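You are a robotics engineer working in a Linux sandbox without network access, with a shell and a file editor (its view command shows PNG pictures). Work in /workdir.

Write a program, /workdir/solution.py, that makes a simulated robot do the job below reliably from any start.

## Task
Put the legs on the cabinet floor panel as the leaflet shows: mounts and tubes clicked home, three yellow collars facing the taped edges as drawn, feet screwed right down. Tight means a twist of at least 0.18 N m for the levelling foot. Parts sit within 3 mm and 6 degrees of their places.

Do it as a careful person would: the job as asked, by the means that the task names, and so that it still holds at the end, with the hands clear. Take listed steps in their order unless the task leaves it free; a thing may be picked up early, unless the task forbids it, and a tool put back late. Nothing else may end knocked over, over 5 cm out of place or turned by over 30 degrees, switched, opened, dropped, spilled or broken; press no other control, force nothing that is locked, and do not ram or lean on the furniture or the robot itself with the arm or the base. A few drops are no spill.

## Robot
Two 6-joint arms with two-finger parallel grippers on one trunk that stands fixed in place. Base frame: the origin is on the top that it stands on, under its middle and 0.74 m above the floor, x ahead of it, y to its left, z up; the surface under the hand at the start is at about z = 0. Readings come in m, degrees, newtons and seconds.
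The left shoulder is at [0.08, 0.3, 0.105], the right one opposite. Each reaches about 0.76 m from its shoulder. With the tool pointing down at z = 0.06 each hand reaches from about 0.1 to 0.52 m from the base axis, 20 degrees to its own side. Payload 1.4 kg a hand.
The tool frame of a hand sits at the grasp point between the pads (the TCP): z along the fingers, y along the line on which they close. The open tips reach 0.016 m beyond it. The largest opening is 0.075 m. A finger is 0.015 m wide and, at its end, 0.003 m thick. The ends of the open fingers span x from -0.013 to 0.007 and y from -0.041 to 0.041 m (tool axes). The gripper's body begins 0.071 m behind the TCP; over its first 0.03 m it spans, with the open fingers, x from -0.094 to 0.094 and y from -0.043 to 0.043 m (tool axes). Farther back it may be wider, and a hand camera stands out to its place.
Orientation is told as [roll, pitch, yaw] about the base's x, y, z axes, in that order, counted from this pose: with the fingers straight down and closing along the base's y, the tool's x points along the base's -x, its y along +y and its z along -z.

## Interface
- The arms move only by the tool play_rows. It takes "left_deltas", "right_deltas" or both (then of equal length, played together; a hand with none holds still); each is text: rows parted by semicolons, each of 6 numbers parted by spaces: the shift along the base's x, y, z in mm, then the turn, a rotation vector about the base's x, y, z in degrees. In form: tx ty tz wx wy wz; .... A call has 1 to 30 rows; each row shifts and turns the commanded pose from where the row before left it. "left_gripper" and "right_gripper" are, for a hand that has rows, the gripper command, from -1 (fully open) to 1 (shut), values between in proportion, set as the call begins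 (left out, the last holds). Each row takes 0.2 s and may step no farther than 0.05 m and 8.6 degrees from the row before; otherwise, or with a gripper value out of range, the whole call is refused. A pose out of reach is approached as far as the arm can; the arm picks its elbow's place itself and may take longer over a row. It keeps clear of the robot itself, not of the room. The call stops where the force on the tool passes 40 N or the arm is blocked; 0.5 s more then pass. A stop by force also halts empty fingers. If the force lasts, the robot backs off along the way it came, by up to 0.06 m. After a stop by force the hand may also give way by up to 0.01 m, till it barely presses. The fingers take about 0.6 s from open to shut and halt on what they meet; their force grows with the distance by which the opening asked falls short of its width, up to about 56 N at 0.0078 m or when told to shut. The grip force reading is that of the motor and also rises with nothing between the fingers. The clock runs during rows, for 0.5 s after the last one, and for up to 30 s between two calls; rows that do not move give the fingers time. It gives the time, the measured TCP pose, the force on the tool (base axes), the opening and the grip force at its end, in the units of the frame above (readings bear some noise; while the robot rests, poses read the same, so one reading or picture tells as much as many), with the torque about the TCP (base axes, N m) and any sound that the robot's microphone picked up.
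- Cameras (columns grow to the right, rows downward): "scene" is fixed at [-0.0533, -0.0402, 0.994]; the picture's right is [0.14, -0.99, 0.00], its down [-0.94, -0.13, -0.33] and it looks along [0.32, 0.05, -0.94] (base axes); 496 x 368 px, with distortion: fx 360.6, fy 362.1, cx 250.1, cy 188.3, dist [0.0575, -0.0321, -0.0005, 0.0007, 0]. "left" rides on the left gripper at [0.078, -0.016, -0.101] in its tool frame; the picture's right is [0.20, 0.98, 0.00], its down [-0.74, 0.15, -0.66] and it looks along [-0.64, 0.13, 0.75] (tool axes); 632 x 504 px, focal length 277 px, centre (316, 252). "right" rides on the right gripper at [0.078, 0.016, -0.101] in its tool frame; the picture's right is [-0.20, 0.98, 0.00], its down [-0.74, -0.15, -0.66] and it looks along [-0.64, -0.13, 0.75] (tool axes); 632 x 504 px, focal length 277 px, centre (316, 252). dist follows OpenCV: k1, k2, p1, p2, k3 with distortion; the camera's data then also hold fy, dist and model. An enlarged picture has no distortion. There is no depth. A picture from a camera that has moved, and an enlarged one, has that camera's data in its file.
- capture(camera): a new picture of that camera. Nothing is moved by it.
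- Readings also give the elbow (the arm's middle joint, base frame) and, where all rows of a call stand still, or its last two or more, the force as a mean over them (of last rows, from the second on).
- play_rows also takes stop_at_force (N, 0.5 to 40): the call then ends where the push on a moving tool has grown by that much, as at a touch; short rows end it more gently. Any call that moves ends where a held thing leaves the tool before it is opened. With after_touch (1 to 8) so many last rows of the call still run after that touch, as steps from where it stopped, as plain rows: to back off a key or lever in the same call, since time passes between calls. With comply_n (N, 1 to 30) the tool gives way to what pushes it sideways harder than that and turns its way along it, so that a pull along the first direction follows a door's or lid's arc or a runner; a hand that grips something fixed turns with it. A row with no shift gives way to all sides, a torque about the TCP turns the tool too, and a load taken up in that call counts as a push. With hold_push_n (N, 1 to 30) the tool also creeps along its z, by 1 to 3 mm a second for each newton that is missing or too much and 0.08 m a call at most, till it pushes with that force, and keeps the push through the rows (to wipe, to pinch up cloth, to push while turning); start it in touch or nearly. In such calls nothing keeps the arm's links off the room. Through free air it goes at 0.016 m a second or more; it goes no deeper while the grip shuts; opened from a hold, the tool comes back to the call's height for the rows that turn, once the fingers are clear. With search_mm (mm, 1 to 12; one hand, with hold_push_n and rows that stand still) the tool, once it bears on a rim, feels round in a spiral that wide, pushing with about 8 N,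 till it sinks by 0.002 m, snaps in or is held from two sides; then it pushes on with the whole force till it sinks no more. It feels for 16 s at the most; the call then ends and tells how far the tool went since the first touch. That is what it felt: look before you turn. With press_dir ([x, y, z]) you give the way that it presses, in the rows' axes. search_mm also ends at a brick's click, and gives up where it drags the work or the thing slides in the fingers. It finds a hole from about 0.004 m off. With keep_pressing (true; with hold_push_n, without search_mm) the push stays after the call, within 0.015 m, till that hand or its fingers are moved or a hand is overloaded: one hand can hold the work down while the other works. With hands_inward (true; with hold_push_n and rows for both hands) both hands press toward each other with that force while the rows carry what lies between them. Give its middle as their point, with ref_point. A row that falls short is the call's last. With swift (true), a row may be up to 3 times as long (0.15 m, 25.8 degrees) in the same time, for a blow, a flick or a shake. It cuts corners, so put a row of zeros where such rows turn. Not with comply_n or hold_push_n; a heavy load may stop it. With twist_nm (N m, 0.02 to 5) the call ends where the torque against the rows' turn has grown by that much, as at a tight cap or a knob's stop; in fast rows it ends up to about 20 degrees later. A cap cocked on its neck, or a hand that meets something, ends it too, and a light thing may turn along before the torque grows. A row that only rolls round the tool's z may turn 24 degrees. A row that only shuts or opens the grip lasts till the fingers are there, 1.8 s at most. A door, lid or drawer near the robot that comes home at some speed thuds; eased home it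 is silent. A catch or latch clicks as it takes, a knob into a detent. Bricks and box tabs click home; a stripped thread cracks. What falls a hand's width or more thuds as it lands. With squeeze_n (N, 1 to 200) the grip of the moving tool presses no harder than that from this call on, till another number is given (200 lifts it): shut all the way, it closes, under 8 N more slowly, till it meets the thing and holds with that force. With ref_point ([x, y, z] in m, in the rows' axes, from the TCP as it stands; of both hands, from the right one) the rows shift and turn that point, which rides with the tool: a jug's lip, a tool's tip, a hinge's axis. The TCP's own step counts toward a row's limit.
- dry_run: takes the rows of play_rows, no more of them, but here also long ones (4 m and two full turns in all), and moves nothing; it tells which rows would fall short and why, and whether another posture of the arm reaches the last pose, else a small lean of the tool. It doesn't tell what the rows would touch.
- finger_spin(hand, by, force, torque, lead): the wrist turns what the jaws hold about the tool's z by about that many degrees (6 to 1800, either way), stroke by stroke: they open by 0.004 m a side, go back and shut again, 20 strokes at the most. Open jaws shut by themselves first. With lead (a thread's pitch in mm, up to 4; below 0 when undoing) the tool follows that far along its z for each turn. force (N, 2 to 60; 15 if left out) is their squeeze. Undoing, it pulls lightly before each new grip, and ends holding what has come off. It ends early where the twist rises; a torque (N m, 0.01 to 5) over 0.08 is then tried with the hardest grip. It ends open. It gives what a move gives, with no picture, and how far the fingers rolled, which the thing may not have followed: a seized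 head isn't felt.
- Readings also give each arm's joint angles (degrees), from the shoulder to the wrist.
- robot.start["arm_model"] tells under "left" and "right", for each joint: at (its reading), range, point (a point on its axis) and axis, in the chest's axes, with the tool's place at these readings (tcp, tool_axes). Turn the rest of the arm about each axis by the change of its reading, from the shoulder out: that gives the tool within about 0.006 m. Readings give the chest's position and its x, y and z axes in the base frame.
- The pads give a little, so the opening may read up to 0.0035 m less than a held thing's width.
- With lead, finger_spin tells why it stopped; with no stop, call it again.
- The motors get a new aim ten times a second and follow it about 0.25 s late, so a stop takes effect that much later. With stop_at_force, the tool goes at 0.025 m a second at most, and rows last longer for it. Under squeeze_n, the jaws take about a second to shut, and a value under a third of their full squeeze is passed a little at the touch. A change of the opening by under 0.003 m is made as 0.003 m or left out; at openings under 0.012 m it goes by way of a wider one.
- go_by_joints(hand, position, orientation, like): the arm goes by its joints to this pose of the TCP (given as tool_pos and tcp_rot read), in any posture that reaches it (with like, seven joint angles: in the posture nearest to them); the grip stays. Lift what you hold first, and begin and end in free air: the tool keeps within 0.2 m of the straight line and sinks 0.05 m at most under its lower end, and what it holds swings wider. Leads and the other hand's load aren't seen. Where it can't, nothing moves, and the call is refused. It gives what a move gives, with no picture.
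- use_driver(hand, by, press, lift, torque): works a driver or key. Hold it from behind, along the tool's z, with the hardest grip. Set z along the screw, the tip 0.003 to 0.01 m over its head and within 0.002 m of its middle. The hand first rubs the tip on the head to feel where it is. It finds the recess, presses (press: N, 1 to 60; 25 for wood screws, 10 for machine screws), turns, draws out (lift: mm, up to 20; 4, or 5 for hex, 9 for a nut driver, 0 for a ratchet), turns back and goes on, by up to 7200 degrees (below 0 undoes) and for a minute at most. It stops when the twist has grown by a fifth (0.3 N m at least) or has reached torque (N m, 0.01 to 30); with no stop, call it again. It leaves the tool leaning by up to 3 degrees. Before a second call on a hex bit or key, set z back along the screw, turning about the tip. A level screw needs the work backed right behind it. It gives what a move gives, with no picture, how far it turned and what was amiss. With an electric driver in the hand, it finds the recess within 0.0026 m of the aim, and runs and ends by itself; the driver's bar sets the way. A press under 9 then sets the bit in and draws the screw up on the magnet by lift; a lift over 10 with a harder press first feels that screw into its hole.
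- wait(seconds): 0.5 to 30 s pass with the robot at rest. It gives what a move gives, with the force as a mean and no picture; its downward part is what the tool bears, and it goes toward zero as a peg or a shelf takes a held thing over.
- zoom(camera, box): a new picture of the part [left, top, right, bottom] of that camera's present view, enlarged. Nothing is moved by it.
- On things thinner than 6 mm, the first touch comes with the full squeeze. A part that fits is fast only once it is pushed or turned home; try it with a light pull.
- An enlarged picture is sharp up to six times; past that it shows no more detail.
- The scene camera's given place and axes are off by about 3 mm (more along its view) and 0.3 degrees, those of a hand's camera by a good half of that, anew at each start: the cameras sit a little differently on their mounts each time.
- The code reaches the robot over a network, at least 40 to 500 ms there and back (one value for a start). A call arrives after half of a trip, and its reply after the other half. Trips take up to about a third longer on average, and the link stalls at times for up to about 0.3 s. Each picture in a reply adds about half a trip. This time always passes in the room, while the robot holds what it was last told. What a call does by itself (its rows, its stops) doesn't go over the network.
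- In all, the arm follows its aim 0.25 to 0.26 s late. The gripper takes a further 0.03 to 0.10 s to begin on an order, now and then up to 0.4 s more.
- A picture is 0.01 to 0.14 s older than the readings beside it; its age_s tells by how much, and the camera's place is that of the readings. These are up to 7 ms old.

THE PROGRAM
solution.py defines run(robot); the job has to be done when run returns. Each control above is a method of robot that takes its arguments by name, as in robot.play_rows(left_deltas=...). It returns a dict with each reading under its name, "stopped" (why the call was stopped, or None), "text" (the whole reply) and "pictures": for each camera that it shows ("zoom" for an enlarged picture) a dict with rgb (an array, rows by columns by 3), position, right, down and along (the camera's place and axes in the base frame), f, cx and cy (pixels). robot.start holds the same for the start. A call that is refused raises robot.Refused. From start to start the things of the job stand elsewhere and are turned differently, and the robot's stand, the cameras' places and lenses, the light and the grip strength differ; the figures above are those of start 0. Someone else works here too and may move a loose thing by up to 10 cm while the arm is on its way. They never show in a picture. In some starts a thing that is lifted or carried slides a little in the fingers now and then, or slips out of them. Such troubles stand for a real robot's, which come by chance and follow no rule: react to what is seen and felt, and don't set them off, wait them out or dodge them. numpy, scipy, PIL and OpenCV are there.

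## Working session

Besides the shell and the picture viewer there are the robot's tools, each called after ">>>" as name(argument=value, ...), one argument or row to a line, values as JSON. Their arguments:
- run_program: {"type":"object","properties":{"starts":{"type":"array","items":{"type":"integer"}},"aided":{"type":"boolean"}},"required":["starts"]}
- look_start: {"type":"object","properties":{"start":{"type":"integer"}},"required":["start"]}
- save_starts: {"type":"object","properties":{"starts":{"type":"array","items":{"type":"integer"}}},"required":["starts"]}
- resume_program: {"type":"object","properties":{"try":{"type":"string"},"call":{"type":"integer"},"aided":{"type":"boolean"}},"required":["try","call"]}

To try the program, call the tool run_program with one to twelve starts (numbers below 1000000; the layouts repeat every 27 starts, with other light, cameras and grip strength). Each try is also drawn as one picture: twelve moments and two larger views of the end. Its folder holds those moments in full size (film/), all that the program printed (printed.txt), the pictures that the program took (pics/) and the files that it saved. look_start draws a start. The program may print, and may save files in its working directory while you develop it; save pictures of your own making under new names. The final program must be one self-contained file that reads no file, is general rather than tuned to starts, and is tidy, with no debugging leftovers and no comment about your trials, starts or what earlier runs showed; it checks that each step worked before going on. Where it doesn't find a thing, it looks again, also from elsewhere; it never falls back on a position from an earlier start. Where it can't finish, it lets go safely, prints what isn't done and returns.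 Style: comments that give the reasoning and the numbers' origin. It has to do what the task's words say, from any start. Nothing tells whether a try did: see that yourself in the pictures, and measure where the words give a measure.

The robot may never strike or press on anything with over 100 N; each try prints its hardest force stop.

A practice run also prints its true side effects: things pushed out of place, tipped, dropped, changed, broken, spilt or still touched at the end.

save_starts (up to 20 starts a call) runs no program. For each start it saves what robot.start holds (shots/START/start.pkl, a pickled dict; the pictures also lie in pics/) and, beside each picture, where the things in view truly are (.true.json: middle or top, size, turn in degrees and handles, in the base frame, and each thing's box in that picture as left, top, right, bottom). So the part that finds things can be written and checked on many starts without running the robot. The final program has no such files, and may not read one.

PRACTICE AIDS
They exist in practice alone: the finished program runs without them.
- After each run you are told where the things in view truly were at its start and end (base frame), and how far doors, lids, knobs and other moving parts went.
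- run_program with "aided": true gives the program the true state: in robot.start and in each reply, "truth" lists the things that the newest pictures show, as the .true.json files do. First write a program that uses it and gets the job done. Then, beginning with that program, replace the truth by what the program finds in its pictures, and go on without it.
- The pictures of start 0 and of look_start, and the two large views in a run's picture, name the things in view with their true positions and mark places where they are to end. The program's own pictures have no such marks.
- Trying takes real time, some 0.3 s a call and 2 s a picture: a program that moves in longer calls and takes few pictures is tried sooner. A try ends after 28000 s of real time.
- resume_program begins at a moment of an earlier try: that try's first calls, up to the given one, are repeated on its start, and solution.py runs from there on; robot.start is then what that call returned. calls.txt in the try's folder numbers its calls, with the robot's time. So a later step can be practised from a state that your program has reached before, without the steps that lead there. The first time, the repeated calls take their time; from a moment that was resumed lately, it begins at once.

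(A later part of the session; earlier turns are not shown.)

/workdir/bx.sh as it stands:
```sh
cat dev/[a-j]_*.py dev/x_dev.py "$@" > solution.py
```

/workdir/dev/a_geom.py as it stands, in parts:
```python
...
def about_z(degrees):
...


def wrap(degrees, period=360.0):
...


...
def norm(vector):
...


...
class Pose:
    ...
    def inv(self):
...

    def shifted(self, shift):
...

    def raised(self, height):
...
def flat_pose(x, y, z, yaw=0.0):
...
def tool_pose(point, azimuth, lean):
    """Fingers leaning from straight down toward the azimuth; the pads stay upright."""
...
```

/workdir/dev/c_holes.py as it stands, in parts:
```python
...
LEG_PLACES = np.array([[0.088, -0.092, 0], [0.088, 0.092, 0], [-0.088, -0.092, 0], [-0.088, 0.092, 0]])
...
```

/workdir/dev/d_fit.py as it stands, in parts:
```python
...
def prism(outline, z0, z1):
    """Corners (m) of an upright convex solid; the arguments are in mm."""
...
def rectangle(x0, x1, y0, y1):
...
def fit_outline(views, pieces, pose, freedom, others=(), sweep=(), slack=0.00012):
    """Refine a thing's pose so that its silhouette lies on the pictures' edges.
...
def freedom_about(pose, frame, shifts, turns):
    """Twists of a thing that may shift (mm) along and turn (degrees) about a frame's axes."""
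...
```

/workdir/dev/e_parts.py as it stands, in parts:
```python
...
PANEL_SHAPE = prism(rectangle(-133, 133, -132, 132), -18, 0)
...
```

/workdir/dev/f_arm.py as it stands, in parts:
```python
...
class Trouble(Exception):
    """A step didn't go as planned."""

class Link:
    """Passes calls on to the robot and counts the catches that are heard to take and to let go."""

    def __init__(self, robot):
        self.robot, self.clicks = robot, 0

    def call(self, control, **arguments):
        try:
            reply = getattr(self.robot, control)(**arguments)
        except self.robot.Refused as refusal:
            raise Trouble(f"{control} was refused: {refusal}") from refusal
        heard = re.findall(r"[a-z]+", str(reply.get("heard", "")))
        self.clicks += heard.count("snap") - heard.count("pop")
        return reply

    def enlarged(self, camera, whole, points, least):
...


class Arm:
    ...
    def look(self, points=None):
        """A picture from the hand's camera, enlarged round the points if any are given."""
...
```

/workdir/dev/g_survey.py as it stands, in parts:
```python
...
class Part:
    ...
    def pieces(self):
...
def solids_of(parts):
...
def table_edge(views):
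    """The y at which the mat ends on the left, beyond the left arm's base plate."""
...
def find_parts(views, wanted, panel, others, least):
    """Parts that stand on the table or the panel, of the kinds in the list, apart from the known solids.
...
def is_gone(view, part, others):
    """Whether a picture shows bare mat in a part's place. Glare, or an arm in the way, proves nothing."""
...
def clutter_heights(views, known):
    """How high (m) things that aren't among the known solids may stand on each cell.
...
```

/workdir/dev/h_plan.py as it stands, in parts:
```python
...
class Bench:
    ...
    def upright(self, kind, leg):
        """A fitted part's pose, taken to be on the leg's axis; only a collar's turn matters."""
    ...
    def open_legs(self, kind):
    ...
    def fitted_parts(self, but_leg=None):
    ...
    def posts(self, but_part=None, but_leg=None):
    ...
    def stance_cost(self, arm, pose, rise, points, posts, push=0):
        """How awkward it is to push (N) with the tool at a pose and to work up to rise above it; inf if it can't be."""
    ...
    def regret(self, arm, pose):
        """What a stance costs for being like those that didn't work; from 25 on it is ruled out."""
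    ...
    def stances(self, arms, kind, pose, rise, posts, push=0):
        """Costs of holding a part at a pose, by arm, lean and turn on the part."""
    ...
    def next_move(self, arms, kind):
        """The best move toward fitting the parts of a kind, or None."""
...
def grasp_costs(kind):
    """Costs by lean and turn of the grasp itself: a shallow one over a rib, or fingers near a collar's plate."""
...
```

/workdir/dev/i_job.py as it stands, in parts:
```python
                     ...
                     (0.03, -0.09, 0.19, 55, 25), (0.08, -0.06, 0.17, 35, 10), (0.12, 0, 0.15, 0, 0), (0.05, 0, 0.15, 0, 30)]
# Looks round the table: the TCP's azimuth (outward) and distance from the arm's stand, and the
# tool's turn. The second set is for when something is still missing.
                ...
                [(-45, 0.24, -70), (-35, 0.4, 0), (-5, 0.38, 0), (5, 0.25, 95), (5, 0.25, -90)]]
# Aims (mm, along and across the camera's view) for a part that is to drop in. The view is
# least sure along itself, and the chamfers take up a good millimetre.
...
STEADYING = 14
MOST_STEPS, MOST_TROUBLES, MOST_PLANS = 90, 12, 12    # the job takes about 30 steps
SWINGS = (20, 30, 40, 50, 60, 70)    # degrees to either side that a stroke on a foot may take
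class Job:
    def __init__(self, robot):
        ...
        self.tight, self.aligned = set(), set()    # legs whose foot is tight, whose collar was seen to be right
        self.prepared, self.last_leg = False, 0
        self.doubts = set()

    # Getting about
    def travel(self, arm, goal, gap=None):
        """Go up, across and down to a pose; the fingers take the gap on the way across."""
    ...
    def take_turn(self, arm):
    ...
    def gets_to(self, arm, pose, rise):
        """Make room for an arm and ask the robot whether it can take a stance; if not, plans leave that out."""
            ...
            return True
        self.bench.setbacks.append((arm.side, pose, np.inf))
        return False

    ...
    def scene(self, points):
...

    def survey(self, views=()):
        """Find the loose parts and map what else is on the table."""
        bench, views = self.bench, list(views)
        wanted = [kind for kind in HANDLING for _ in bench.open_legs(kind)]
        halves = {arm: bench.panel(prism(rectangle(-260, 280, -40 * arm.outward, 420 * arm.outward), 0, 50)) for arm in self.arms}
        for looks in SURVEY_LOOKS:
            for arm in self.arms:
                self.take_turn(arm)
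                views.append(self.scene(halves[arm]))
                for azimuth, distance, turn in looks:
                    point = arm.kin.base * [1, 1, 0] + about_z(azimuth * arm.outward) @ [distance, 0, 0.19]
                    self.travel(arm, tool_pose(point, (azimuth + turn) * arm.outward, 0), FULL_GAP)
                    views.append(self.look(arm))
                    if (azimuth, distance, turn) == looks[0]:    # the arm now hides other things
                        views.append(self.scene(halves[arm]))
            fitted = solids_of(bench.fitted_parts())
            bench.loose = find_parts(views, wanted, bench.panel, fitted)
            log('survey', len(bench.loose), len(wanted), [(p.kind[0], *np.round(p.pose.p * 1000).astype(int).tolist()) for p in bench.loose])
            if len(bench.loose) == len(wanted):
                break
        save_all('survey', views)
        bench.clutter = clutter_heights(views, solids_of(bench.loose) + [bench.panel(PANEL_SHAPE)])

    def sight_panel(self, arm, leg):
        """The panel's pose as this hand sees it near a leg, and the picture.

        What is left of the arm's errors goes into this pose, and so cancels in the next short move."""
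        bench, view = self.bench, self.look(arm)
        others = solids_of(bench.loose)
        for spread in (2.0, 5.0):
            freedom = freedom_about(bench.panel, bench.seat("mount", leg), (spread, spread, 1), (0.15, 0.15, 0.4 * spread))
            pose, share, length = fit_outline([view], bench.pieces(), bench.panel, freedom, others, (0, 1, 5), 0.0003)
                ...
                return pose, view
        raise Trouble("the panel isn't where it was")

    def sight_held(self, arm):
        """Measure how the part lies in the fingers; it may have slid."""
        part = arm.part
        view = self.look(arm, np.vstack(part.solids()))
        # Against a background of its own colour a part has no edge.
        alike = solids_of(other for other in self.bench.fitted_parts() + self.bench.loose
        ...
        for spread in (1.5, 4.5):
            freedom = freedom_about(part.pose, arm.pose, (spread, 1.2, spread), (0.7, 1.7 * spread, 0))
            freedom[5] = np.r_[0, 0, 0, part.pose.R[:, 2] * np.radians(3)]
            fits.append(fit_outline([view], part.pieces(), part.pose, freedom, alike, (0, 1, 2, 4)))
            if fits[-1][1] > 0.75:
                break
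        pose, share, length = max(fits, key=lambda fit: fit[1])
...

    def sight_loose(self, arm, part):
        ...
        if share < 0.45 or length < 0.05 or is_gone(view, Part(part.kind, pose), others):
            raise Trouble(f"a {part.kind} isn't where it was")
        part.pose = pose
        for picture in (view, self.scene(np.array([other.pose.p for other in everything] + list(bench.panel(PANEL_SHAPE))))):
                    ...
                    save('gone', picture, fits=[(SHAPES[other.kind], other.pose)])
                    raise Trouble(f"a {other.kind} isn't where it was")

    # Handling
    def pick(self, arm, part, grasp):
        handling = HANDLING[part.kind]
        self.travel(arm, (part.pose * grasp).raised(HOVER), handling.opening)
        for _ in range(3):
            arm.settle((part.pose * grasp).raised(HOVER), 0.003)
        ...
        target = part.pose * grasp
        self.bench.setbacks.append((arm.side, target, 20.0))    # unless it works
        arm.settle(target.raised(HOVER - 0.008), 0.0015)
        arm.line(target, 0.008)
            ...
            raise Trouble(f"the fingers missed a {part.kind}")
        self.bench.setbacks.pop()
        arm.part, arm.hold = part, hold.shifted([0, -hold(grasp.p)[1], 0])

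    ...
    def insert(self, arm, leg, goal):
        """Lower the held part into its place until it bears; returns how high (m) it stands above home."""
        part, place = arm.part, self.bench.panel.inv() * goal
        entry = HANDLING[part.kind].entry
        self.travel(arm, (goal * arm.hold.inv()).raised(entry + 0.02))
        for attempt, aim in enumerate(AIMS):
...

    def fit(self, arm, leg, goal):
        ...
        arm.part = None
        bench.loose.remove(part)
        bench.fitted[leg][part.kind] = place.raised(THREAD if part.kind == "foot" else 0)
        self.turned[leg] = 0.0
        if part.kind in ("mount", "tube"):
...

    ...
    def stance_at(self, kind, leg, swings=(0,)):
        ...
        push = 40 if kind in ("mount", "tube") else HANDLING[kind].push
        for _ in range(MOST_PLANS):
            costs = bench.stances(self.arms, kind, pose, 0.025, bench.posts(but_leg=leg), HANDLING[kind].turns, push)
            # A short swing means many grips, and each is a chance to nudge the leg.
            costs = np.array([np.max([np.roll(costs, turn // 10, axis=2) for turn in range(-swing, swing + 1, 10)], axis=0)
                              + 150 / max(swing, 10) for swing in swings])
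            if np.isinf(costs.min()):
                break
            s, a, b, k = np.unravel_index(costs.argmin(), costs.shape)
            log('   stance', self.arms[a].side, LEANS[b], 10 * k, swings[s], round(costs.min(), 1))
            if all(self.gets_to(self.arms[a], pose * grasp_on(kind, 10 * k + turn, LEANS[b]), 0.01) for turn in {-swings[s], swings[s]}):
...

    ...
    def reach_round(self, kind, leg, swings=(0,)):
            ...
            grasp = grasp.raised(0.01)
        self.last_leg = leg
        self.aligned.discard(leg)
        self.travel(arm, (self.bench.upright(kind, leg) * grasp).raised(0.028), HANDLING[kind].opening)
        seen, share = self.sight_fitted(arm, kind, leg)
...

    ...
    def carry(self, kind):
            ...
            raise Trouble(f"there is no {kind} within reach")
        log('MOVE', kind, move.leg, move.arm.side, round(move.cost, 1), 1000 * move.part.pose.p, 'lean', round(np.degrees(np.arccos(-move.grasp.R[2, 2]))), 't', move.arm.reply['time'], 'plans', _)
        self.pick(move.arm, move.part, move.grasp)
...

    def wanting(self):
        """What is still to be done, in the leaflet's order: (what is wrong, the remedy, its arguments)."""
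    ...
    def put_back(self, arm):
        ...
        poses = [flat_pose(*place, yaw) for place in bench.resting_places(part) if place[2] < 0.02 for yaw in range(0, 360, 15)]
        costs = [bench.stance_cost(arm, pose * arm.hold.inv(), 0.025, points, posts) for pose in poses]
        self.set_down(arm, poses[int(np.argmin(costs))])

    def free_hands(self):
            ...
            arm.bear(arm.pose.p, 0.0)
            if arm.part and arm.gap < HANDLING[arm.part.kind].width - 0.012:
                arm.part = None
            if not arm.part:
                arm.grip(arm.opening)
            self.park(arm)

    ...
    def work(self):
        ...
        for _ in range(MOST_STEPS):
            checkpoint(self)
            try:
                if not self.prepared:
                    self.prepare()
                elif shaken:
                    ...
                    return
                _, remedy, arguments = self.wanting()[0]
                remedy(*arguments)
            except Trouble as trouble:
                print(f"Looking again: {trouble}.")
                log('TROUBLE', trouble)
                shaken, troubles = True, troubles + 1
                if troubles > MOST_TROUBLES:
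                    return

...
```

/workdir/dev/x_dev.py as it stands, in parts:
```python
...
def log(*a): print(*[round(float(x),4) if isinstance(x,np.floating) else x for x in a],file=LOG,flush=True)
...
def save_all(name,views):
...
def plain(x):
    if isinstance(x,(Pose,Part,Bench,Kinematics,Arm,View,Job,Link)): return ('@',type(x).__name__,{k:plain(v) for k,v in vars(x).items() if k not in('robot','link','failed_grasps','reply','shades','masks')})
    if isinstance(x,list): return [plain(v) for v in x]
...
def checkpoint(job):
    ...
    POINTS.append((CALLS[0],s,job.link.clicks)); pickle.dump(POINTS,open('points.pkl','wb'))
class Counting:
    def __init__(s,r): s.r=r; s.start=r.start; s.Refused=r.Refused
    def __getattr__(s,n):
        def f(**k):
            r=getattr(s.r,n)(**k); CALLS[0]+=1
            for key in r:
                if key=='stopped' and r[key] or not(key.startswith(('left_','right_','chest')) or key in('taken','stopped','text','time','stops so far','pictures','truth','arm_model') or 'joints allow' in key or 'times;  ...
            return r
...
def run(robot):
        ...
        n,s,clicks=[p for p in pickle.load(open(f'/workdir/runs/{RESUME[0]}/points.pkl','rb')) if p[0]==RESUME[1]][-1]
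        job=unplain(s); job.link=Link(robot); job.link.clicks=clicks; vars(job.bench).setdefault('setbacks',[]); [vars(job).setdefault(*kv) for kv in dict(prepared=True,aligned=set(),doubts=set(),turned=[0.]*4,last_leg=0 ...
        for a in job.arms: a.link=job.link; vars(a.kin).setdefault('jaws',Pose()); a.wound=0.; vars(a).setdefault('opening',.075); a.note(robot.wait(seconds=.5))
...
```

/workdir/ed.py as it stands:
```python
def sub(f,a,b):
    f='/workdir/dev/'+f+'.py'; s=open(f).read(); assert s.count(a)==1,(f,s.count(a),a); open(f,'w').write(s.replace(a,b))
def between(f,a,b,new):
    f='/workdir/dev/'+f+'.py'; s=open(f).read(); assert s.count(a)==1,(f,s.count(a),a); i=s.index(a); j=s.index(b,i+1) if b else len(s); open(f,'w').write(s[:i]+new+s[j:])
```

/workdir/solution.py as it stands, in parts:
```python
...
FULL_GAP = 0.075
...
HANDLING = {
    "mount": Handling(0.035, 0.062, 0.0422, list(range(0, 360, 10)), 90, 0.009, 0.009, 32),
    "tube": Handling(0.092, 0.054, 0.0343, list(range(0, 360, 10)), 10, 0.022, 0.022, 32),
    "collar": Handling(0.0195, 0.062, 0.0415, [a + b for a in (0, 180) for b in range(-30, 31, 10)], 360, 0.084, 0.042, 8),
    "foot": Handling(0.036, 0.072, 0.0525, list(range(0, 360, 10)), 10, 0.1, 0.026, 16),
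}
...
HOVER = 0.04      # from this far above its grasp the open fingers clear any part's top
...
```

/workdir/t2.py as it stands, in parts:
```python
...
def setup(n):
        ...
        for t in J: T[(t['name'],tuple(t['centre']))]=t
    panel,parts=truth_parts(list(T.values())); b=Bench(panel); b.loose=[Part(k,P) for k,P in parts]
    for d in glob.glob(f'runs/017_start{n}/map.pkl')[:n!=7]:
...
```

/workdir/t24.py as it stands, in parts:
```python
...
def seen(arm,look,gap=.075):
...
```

```bash
cd /workdir && for i in 1 2 3 4 5 6 7 8 9 10 11 12; do echo "== $i"; grep "TROUBLE\|pop\|^end\|^survey" runs/034_start$i/log.txt | cut -c1-110 | uniq -c | head -14; done; cat t24.py | head -60
```

```text
== 1
      1 survey 15 15 [('c', 481, 391, 1), ('c', 413, 427, 0), ('c', 414, 344, 1), ('m', 152, 448, -1), ('m', 250, 463,
      1 TROUBLE there is no mount within reach
      1 end 177 cpu 116 real 530
== 2
      1 survey 15 15 [('c', 469, 325, 1), ('c', 457, 424, 0), ('c', 389, 316, 2), ('m', 170, 435, 0), ('t', 376, -56, 
      1 TROUBLE the fingers missed a fitted collar
      1 survey 4 4 [('f', 287, -70, 0), ('f', 246, -172, 0), ('f', 187, -66, 0), ('f', 87, -105, 1)]
      1 TROUBLE the fingers missed a fitted collar
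      1 survey 4 4 [('f', 287, -70, 0), ('f', 187, -66, 0), ('f', 246, -172, 0), ('f', 87, -105, 1)]
      1 TROUBLE the fingers missed a fitted collar
      1 survey 4 4 [('f', 287, -70, 0), ('f', 246, -172, 0), ('f', 187, -66, 0), ('f', 87, -105, 1)]
      1 TROUBLE the fingers missed a fitted collar
      1 survey 4 4 [('f', 287, -70, -1), ('f', 246, -172, 0), ('f', 187, -66, 0), ('f', 87, -105, 1)]
      1 TROUBLE the fingers missed a fitted collar
      1 survey 4 4 [('f', 287, -70, -1), ('f', 187, -66, 0), ('f', 246, -171, 0), ('f', 87, -105, 1)]
      1 TROUBLE stopped in row 1 (left hand): the held thing left the tool; the commanded pose is now the measured one
      1 survey 4 4 [('f', 287, -70, 0), ('f', 187, -66, 0), ('f', 246, -172, 0), ('f', 87, -105, 2)]
      1 TROUBLE the fingers missed a fitted collar
== 3
      1 survey 15 15 [('c', 420, 243, 2), ('c', 492, 237, 1), ('c', 443, 346, -1), ('m', 210, 279, 0), ('m', 319, 325,
      1 TROUBLE stopped in row 10 (left hand): the arm was blocked (forearm on something outside); the commanded pose 
      1 survey 13 13 [('c', 422, 243, -1), ('c', 444, 347, 0), ('c', 493, 235, 0), ('t', 383, -160, 0), ('t', 394, -25
      1 TROUBLE stopped in row 11 (left hand): the arm was blocked (forearm on something outside); the commanded pose 
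      1 survey 13 13 [('c', 421, 242, 0), ('c', 444, 348, 0), ('c', 494, 236, 0), ('t', 383, -161, 0), ('t', 394, -259
      1 TROUBLE stopped in row 11 (left hand): the arm was blocked (forearm on something outside); the commanded pose 
      1 survey 13 13 [('c', 422, 242, -1), ('c', 441, 346, 0), ('c', 493, 239, 0), ('t', 383, -161, 0), ('t', 393, -25
      1 TROUBLE stopped in row 11 (left hand): the arm was blocked (forearm on something outside); the commanded pose 
      1 survey 13 13 [('c', 421, 242, -1), ('c', 444, 348, 0), ('c', 494, 238, 0), ('t', 383, -161, 0), ('t', 394, -25
      1 TROUBLE stopped in row 10 (left hand): the arm was blocked (forearm on something outside); the commanded pose 
      1 survey 13 13 [('c', 422, 242, -1), ('c', 445, 349, -1), ('c', 491, 238, 0), ('t', 383, -161, 0), ('t', 394, -2
      1 TROUBLE stopped in row 11 (left hand): the arm was blocked (forearm on something outside); the commanded pose 
      1 survey 13 13 [('c', 422, 242, -1), ('c', 441, 346, -1), ('c', 492, 235, -1), ('t', 383, -161, 0), ('t', 394, -
      1 TROUBLE stopped in row 11 (left hand): the arm was blocked (forearm on something outside); the commanded pose 
== 4
      1 survey 15 15 [('c', 467, 327, 0), ('c', 373, 328, -1), ('c', 402, 236, 1), ('m', 288, 252, 0), ('t', 466, -140
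      1    ! 931 heard : pop
      1 end 1033 cpu 101 real 2122
== 5
      1 survey 15 15 [('c', 491, 342, 0), ('c', 413, 447, -1), ('c', 404, 336, 2), ('m', 230, 443, -1), ('m', 180, 345
      1 TROUBLE a mount isn't where it was
      1 survey 13 13 [('c', 492, 344, -1), ('c', 411, 447, -1), ('c', 405, 339, 0), ('t', 392, -131, 0), ('f', 133, -2
      1 TROUBLE the collar can't be made out in the fingers
      1 survey 5 5 [('f', 294, -58, 1), ('c', 295, 132, 17), ('f', 291, -140, 1), ('f', 133, -24, 1), ('f', 213, -172,
      1 TROUBLE the left hand is held up 15 mm short
      1 end 514 cpu 72 real 829
== 6
      1 survey 15 15 [('c', 357, 356, 1), ('c', 484, 221, 1), ('c', 428, 223, 1), ('m', 246, 327, 1), ('m', 281, 242, 
      1 TROUBLE stopped in row 21 (left hand): the force on the tool passed its limit at 40 N (the readings are from a
      1 end 167 cpu 70 real 408
== 7
      1 survey 15 15 [('c', 381, 332, 2), ('c', 498, 362, 1), ('c', 466, 426, 1), ('m', 174, 430, -1), ('t', 476, 53, 
      1 TROUBLE a mount isn't where it was
      1 survey 15 15 [('c', 383, 333, 0), ('c', 499, 361, 0), ('t', 475, -32, 1), ('f', 308, -155, -1), ('c', 466, 425
      1 TROUBLE the left hand is held up 16 mm short
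      1 end 415 cpu 70 real 673
== 8
      1 survey 15 15 [('c', 479, 332, -1), ('c', 428, 215, 1), ('c', 515, 161, 0), ('m', 315, 340, 0), ('m', 324, 241,
      1 TROUBLE the fingers missed a collar
      1 end 339 cpu 56 real 578
== 9
      1 survey 14 15 [('c', 475, 324, 1), ('c', 492, 263, 0), ('c', 432, 239, 2), ('m', 306, 352, -1), ('m', 330, 245,
      1 survey 14 15 [('c', 476, 325, 0), ('c', 492, 263, 0), ('m', 208, 308, 0), ('c', 433, 240, 0), ('m', 306, 352, 
      1 TROUBLE the right hand is held up 5 mm short
      1 survey 1 1 [('f', 305, -146, -1)]
      1 end 1166 cpu 116 real 1889
== 10
      1 survey 15 15 [('c', 484, 276, 1), ('c', 418, 324, -1), ('c', 417, 252, 1), ('m', 272, 336, 0), ('t', 491, -139
      1 TROUBLE a mount isn't where it was
      1 survey 13 14 [('c', 420, 323, -1), ('c', 485, 278, 1), ('f', 288, -149, 0), ('t', 375, -249, 0), ('t', 492, -1
      1 survey 13 14 [('c', 419, 322, 1), ('c', 486, 275, 1), ('t', 492, -139, 0), ('t', 373, -249, 1), ('t', 379, -15
      1 TROUBLE a collar isn't where it was
      1 survey 13 14 [('c', 485, 278, 0), ('c', 419, 323, 0), ('f', 287, -149, 0), ('t', 374, -249, 0), ('t', 491, -14
      1 survey 13 14 [('c', 419, 322, 0), ('c', 484, 275, 2), ('t', 379, -155, 0), ('t', 492, -139, 0), ('t', 374, -24
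      1 end 297 cpu 121 real 622
== 11
      1 survey 15 15 [('c', 490, 322, 1), ('c', 485, 431, 0), ('c', 397, 342, 1), ('m', 203, 434, -1), ('m', 304, 318,
      1 TROUBLE the fingers missed a collar
      1 end 413 cpu 60 real 662
== 12
      1 survey 15 15 [('c', 496, 238, 2), ('c', 429, 439, 0), ('c', 399, 318, 1), ('t', 369, -44, 0), ('m', 194, 354, 
      1 TROUBLE a mount isn't where it was
      1 survey 13 14 [('c', 497, 237, -1), ('c', 428, 439, 0), ('c', 399, 319, 1), ('m', 274, 333, 0), ('t', 368, -44,
      1 survey 13 14 [('c', 495, 238, 2), ('c', 428, 439, 0), ('c', 398, 319, 1), ('m', 274, 333, 0), ('t', 477, -166,
      1 TROUBLE there is no mount within reach
      1 survey 11 12 [('c', 497, 237, 0), ('c', 428, 439, 0), ('c', 399, 319, 0), ('t', 367, -43, 0), ('t', 491, -56, 
      1 survey 11 12 [('c', 496, 238, 1), ('c', 428, 438, 1), ('c', 398, 319, 1), ('t', 476, -166, 0), ('t', 492, -54,
      1 TROUBLE there is no mount within reach
      1 survey 11 12 [('c', 498, 237, 0), ('c', 429, 439, 0), ('c', 399, 320, 0), ('t', 368, -44, 0), ('t', 375, -146,
      1 survey 11 12 [('c', 496, 238, 2), ('c', 428, 438, 1), ('c', 399, 318, 1), ('t', 476, -166, 0), ('t', 492, -55,
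      1 TROUBLE there is no mount within reach
      1 survey 11 12 [('c', 498, 237, 0), ('c', 428, 439, 0), ('c', 399, 319, 1), ('t', 368, -45, 0), ('t', 492, -56, 
      1 survey 11 12 [('c', 496, 238, 2), ('c', 428, 438, 2), ('c', 399, 319, 1), ('t', 476, -166, 0), ('t', 492, -56,
      1 TROUBLE there is no mount within reach
from t2 import *
def seen(arm,look,gap=.075):
    az,d,turn=look
    point=arm.kin.base*[1,1,0]+about_z(az*arm.outward)@[d,0,.19]
    q=arm.within_reach(tool_pose(point,(az+turn)*arm.outward,0))
    if q is None: return None
    put(arm,q); arm.gap=gap; v=arm.lens; v.pose=arm.pose*arm.lens_place
    clear=cover(v,arm.hand(),3)==0; clear[:4]=clear[-4:]=0; clear[:,:4]=clear[:,-4:]=0
    g=(on_level(v,clear,0.0)>.9)&(on_level(v,clear,0.035)>.9)
    g=cv2.erode(g.astype(np.uint8),np.ones((11,11)))>0
    g&=np.hypot(MAP_X[:,None]-v.pose.p[0],MAP_Y-v.pose.p[1])<.36
    return g,q
arms,b=setup(12); L=arms[0]
zone=(MAP_X[:,None]>.09)&(MAP_X[:,None]<.54)&(MAP_Y>0)&(MAP_Y<.48)&(np.hypot(MAP_X[:,None]-.06,MAP_Y-.3)>.09)&~footprints(ROBOT_STANDS,.03)
C={}
for az in range(-75,31,15):
  for d in (.17,.21,.25,.31,.38):
    for turn in range(-90,91,30):
        r=seen(L,(az,d,turn))
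        if r and b.side_room(L,r[1],hand_points(L,.075))>.02 and L.own_clearance(r[1])>.015: C[az,d,turn]=r[0]&zone
print(len(C))
def pic(n): return cv2.resize(cv2.applyColorMap((np.clip(n,0,4)*60*zone+10*zone).astype(np.uint8),cv2.COLORMAP_JET)[::-1,::-1][60:190,40:190],None,fx=3,fy=3,interpolation=cv2.INTER_NEAREST)
ims=[]; n=np.zeros(zone.shape)
for looks in SURVEY_LOOKS:
    for l in looks: n+=seen(L,l)[0]; print(l,b.side_room(L,seen(L,l)[1],hand_points(L,.075)))
    ims.append(pic(n))
n=np.zeros(zone.shape)
for i in range(10):
    l=max(C,key=lambda l:(C[l]*.3**n).sum()); n+=C.pop(l); print(l,[(n[zone]>k).mean().round(2) for k in (0,1,2)])
    if i in(3,4,7,9): ims.append(pic(n))
mont(ims,'v/a.png',3,1)
```

```bash
cd /workdir && cat > /tmp/p1.py <<'EOF'
import sys; sys.path.insert(0,'/workdir')
from ed import *
between('i_job','# Looks round the table:','# Aims (mm','''# Looks round the table (the TCP's azimuth, outward, and distance from the arm's stand; the tool's
# turn), chosen so that the cameras' fields cover each side twice. The second round is for when
# something is still missing, and asks less of a find.
SURVEY_ROUNDS = [(1.25, [(-75, 0.21, 60), (-30, 0.25, 60), (-15, 0.21, 60), (-15, 0.21, 0), (0, 0.21, -60)]),
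                 (1.08, [(-30, 0.25, -90), (-30, 0.25, -60), (0, 0.25, -60), (-5, 0.38, 0), (-35, 0.4, 0),
                         (-15, 0.25, 30), (0, 0.21, 60)])]
''')
sub('i_job','MOST_STEPS, MOST_TROUBLES, MOST_PLANS = 90, 12, 12 ','MOST_STEPS, MOST_TROUBLES, MOST_PLANS = 90, 12, 40 ')
sub('i_job','''        self.prepared, self.last_leg = False, 0
''','''        self.prepared, self.last_leg = False, 0
        self.stance = None    # (arm's side, tool pose) that is being gone for
''')
sub('i_job','self.bench.setbacks.append((arm.side, pose, np.inf))','self.bench.setbacks.append((arm.side, pose, 30.0))')
between('i_job','    def survey(self','    def sight_panel','''    def survey(self, views=()):
        """Find the loose parts and map what else is on the table."""
        bench, views, known = self.bench, list(views), self.bench.loose
        wanted, fitted = [kind for kind in HANDLING for _ in bench.open_legs(kind)], solids_of(bench.fitted_parts())
        halves = {arm: bench.panel(prism(rectangle(-260, 280, -40 * arm.outward, 420 * arm.outward), 0, 50)) for arm in self.arms}
        for least, looks in SURVEY_ROUNDS:
            for arm in self.arms:
                self.take_turn(arm)
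                views.append(self.scene(halves[arm]))
                for azimuth, distance, turn in looks:
                    point = arm.kin.base * [1, 1, 0] + about_z(azimuth * arm.outward) @ [distance, 0, 0.19]
                    self.travel(arm, tool_pose(point, (azimuth + turn) * arm.outward, 0), FULL_GAP)
                    views.append(self.look(arm))
                    if (azimuth, distance, turn) == looks[0]:    # the arm now hides other things
                        views.append(self.scene(halves[arm]))
            bench.edge = max(bench.edge, table_edge(views))
            bench.loose = find_parts(views, wanted, bench.panel, fitted, least)
            log('survey', len(bench.loose), len(wanted), bench.edge, [(p.kind[0], *np.round(p.pose.p * 1000).astype(int).tolist()) for p in bench.loose])
            # A part that doesn't show up again is still there unless a picture shows its place empty.
            for part in known:
                if (sum(other.kind == part.kind for other in bench.loose) < wanted.count(part.kind)
                        and all(norm(part.pose.p - other.pose.p) > 0.038 for other in bench.loose)
                        and not any(is_gone(view, part, fitted + solids_of(bench.loose)) for view in views)):
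                    bench.loose.append(part)
                    log('   kept', part.kind, 1000 * part.pose.p)
            if len(bench.loose) == len(wanted):
                break
        save_all('survey', views)
        bench.clutter = clutter_heights(views, solids_of(bench.loose) + [bench.panel(PANEL_SHAPE)])

''')
sub('i_job','''        raise Trouble("the panel isn't where it was")''','''        raise Moved("the panel isn't where it was")''')
sub('i_job','''            raise Trouble(f"a {part.kind} isn't where it was")
''','''            bench.loose.remove(part)
            raise Moved(f"a {part.kind} isn't where it was")
''')
sub('i_job','''                    raise Trouble(f"a {other.kind} isn't where it was")
''','''                    bench.loose.remove(other)
                    raise Moved(f"a {other.kind} isn't where it was")
''')
sub('f_arm','''class Link:''','''class Moved(Trouble):
    """Something isn't where it was last seen."""


class Link:''')
sub('i_job','''            freedom = freedom_about(part.pose, arm.pose, (spread, 1.2, spread), (0.7, 1.7 * spread, 0))
            freedom[5] = np.r_[0, 0, 0, part.pose.R[:, 2] * np.radians(3)]
            fits.append(fit_outline([view], part.pieces(), part.pose, freedom, alike, (0, 1, 2, 4)))
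''','''            freedom = freedom_about(part.pose, arm.pose, (spread, 1.2, spread), (0.7, 1.7 * spread, 0))
            freedom[5] = np.r_[0, 0, 0, part.pose.R[:, 2] * np.radians(2 * spread)]
            sweep = (0, 2, 4, 5) if part.kind == "collar" else (0, 1, 2, 4)
            fits.append(fit_outline([view], part.pieces(), part.pose, freedom, alike, sweep))
''')
sub('i_job','''        handling = HANDLING[part.kind]
        self.travel(arm, (part.pose * grasp).raised(HOVER), handling.opening)
''','''        handling, self.stance = HANDLING[part.kind], (arm.side, part.pose * grasp)
        self.travel(arm, (part.pose * grasp).raised(HOVER), handling.opening)
''')
sub('i_job','''        self.bench.setbacks.append((arm.side, target, 20.0))    # unless it works
''','')
sub('i_job','''        self.bench.setbacks.pop()
''','')
sub('i_job','''        part = arm.part
        self.travel(arm, (pose * arm.hold.inv()).raised(0.025))
''','''        part, self.stance = arm.part, (arm.side, pose * arm.hold.inv())
        self.travel(arm, (pose * arm.hold.inv()).raised(0.025))
''')
sub('i_job','''        entry = HANDLING[part.kind].entry
''','''        entry, self.stance = HANDLING[part.kind].entry, (arm.side, goal * arm.hold.inv())
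''')
sub('i_job','''            costs = bench.stances(self.arms, kind, pose, 0.025, bench.posts(but_leg=leg), HANDLING[kind].turns, push)
''','''            costs = bench.stances(self.arms, kind, pose, 0.025, bench.posts(but_leg=leg), push) + grasp_costs(kind)
''')
sub('i_job','''        self.last_leg = leg
        self.aligned.discard(leg)
''','''        self.last_leg, self.stance = leg, (arm.side, self.bench.upright(kind, leg) * grasp)
        self.aligned.discard(leg)
''')
between('i_job','''        for _ in range(MOST_PLANS):
            move = self''','''        log('MOVE''','''        for _ in range(MOST_PLANS):
            move = self.bench.next_move(self.arms, kind)
            if move is None or (self.gets_to(move.arm, move.part.pose * move.grasp, HOVER)
                                and self.gets_to(move.arm, move.goal * move.grasp, HANDLING[kind].entry + 0.012)):
                break
            move = None
        if move is None:
            raise Trouble(f"there is no {kind} within reach")
''')
sub('i_job','''        costs = [bench.stance_cost(arm, pose * arm.hold.inv(), 0.025, points, posts) for pose in poses]
''','''        costs = [bench.stance_cost(arm, pose * arm.hold.inv(), 0.025, points, posts) + bench.regret(arm, pose * arm.hold.inv())
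                 for pose in poses]
''')
sub('i_job','''            if arm.part and arm.gap < HANDLING[arm.part.kind].width - 0.012:
                arm.part = None
''','''            if arm.part and arm.gap < HANDLING[arm.part.kind].width - 0.012:
                self.bench.loose.remove(arm.part)
                arm.part = None
''')
sub('i_job','''            checkpoint(self)
            try:
''','''            checkpoint(self)
            self.stance = None
            try:
''')
sub('i_job','''                _, remedy, arguments = self.wanting()[0]
''','''                _, remedy, arguments = self.wanting()[0]
                self.bench.worked_out.clear()
''')
sub('i_job','''                shaken, troubles = True, troubles + 1
''','''                if self.stance and not isinstance(trouble, Moved):
                    self.bench.setbacks.append((*self.stance, 15.0))
                shaken, troubles = True, troubles + 1
''')
sub('x_dev',"'failed_grasps',","'worked_out',")
sub('x_dev',"vars(job.bench).setdefault('setbacks',[]);","[vars(job.bench).setdefault(*kv) for kv in dict(setbacks=[],edge=.4,worked_out={}).items()];")
sub('x_dev',"            for key in r:\n","            if r.get('truth'): truth_log(r['truth'])\n            for key in r:\n")
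sub('x_dev',"class Counting:",'''TRUE={}
def truth_log(truth):
    for t in truth:
        if 'panel' in t['name']: TRUE['panel']=flat_pose(*t['centre'][:2],0,t['yaw']+90)
    if 'panel' not in TRUE: return
    for t in truth:
        if t['name'] in('leg mount','leg tube','plinth collar','levelling foot'):
            P=TRUE['panel'].inv()*flat_pose(*t['centre'],t['yaw']+90)
            if 'collar' in t['name']: P=P.shifted(P.R[:,0]*.0067)
            for leg,at in enumerate(LEG_PLACES):
                if norm((P.p-at)[:2])<.004 and 'foot' not in t['name']:
                    now=np.r_[1000*(P.p-at),P.yaw]; k=(t['name'],leg)
                    if k not in TRUE or abs(wrap(now[3]-TRUE[k][3]))>.5: TRUE[k]=now; log('        true',CALLS[0],*k,now)
class Counting:''')
EOF
python3 /tmp/p1.py && sh bx.sh && python3 -c "import solution" && grep -n "SURVEY_LOOKS\|\.turns" dev/[a-j]*.py; ls shots; sed -i 's/b.loose=\[Part(k,P) for k,P in parts\]/b.loose=[Part(k,P) for k,P in parts]; b.edge=.508 if panel.p[1]>.1 else .408/' t2.py; time python3 t2.py 1 2
```

```text
0
1
10
11
12
13
14
15
16
17
18
19
2
3
4
5
6
7
8
9
1 82 m1L0:0.0[51] m2L0:0.9[39] m0L25:1.9[104] m3L-28:3.8[7] t1L20:0.8[130] t3L25:1.0[106] t0R30:1.9[107] t2R42:3.2[166] c2L8:0.4[110] c3L8:0.4[122] c~L-7:9.4[212] c0L25:1.4[74] f3L8:0.3[127] f1L15:0.4[128] f2L15:0.4[128] f0L20:0.8[79]
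2 78 m1L0:0.1[54] m2L-7:0.2[16] m0L15:1.4[147] m3L-7:1.5[45] t2R15:0.6[125] t3L20:0.7[111] t1L30:1.5[115] t0R35:2.4[142] c3L8:1.1[102] c0L35:4.3[229] c2L8:5.5[153] f1L15:0.4[123] f3L15:0.4[126] f2R15:0.4[98] f0L20:0.7[123]
real	2m41.051s
user	2m40.430s
sys	0m0.040s
```

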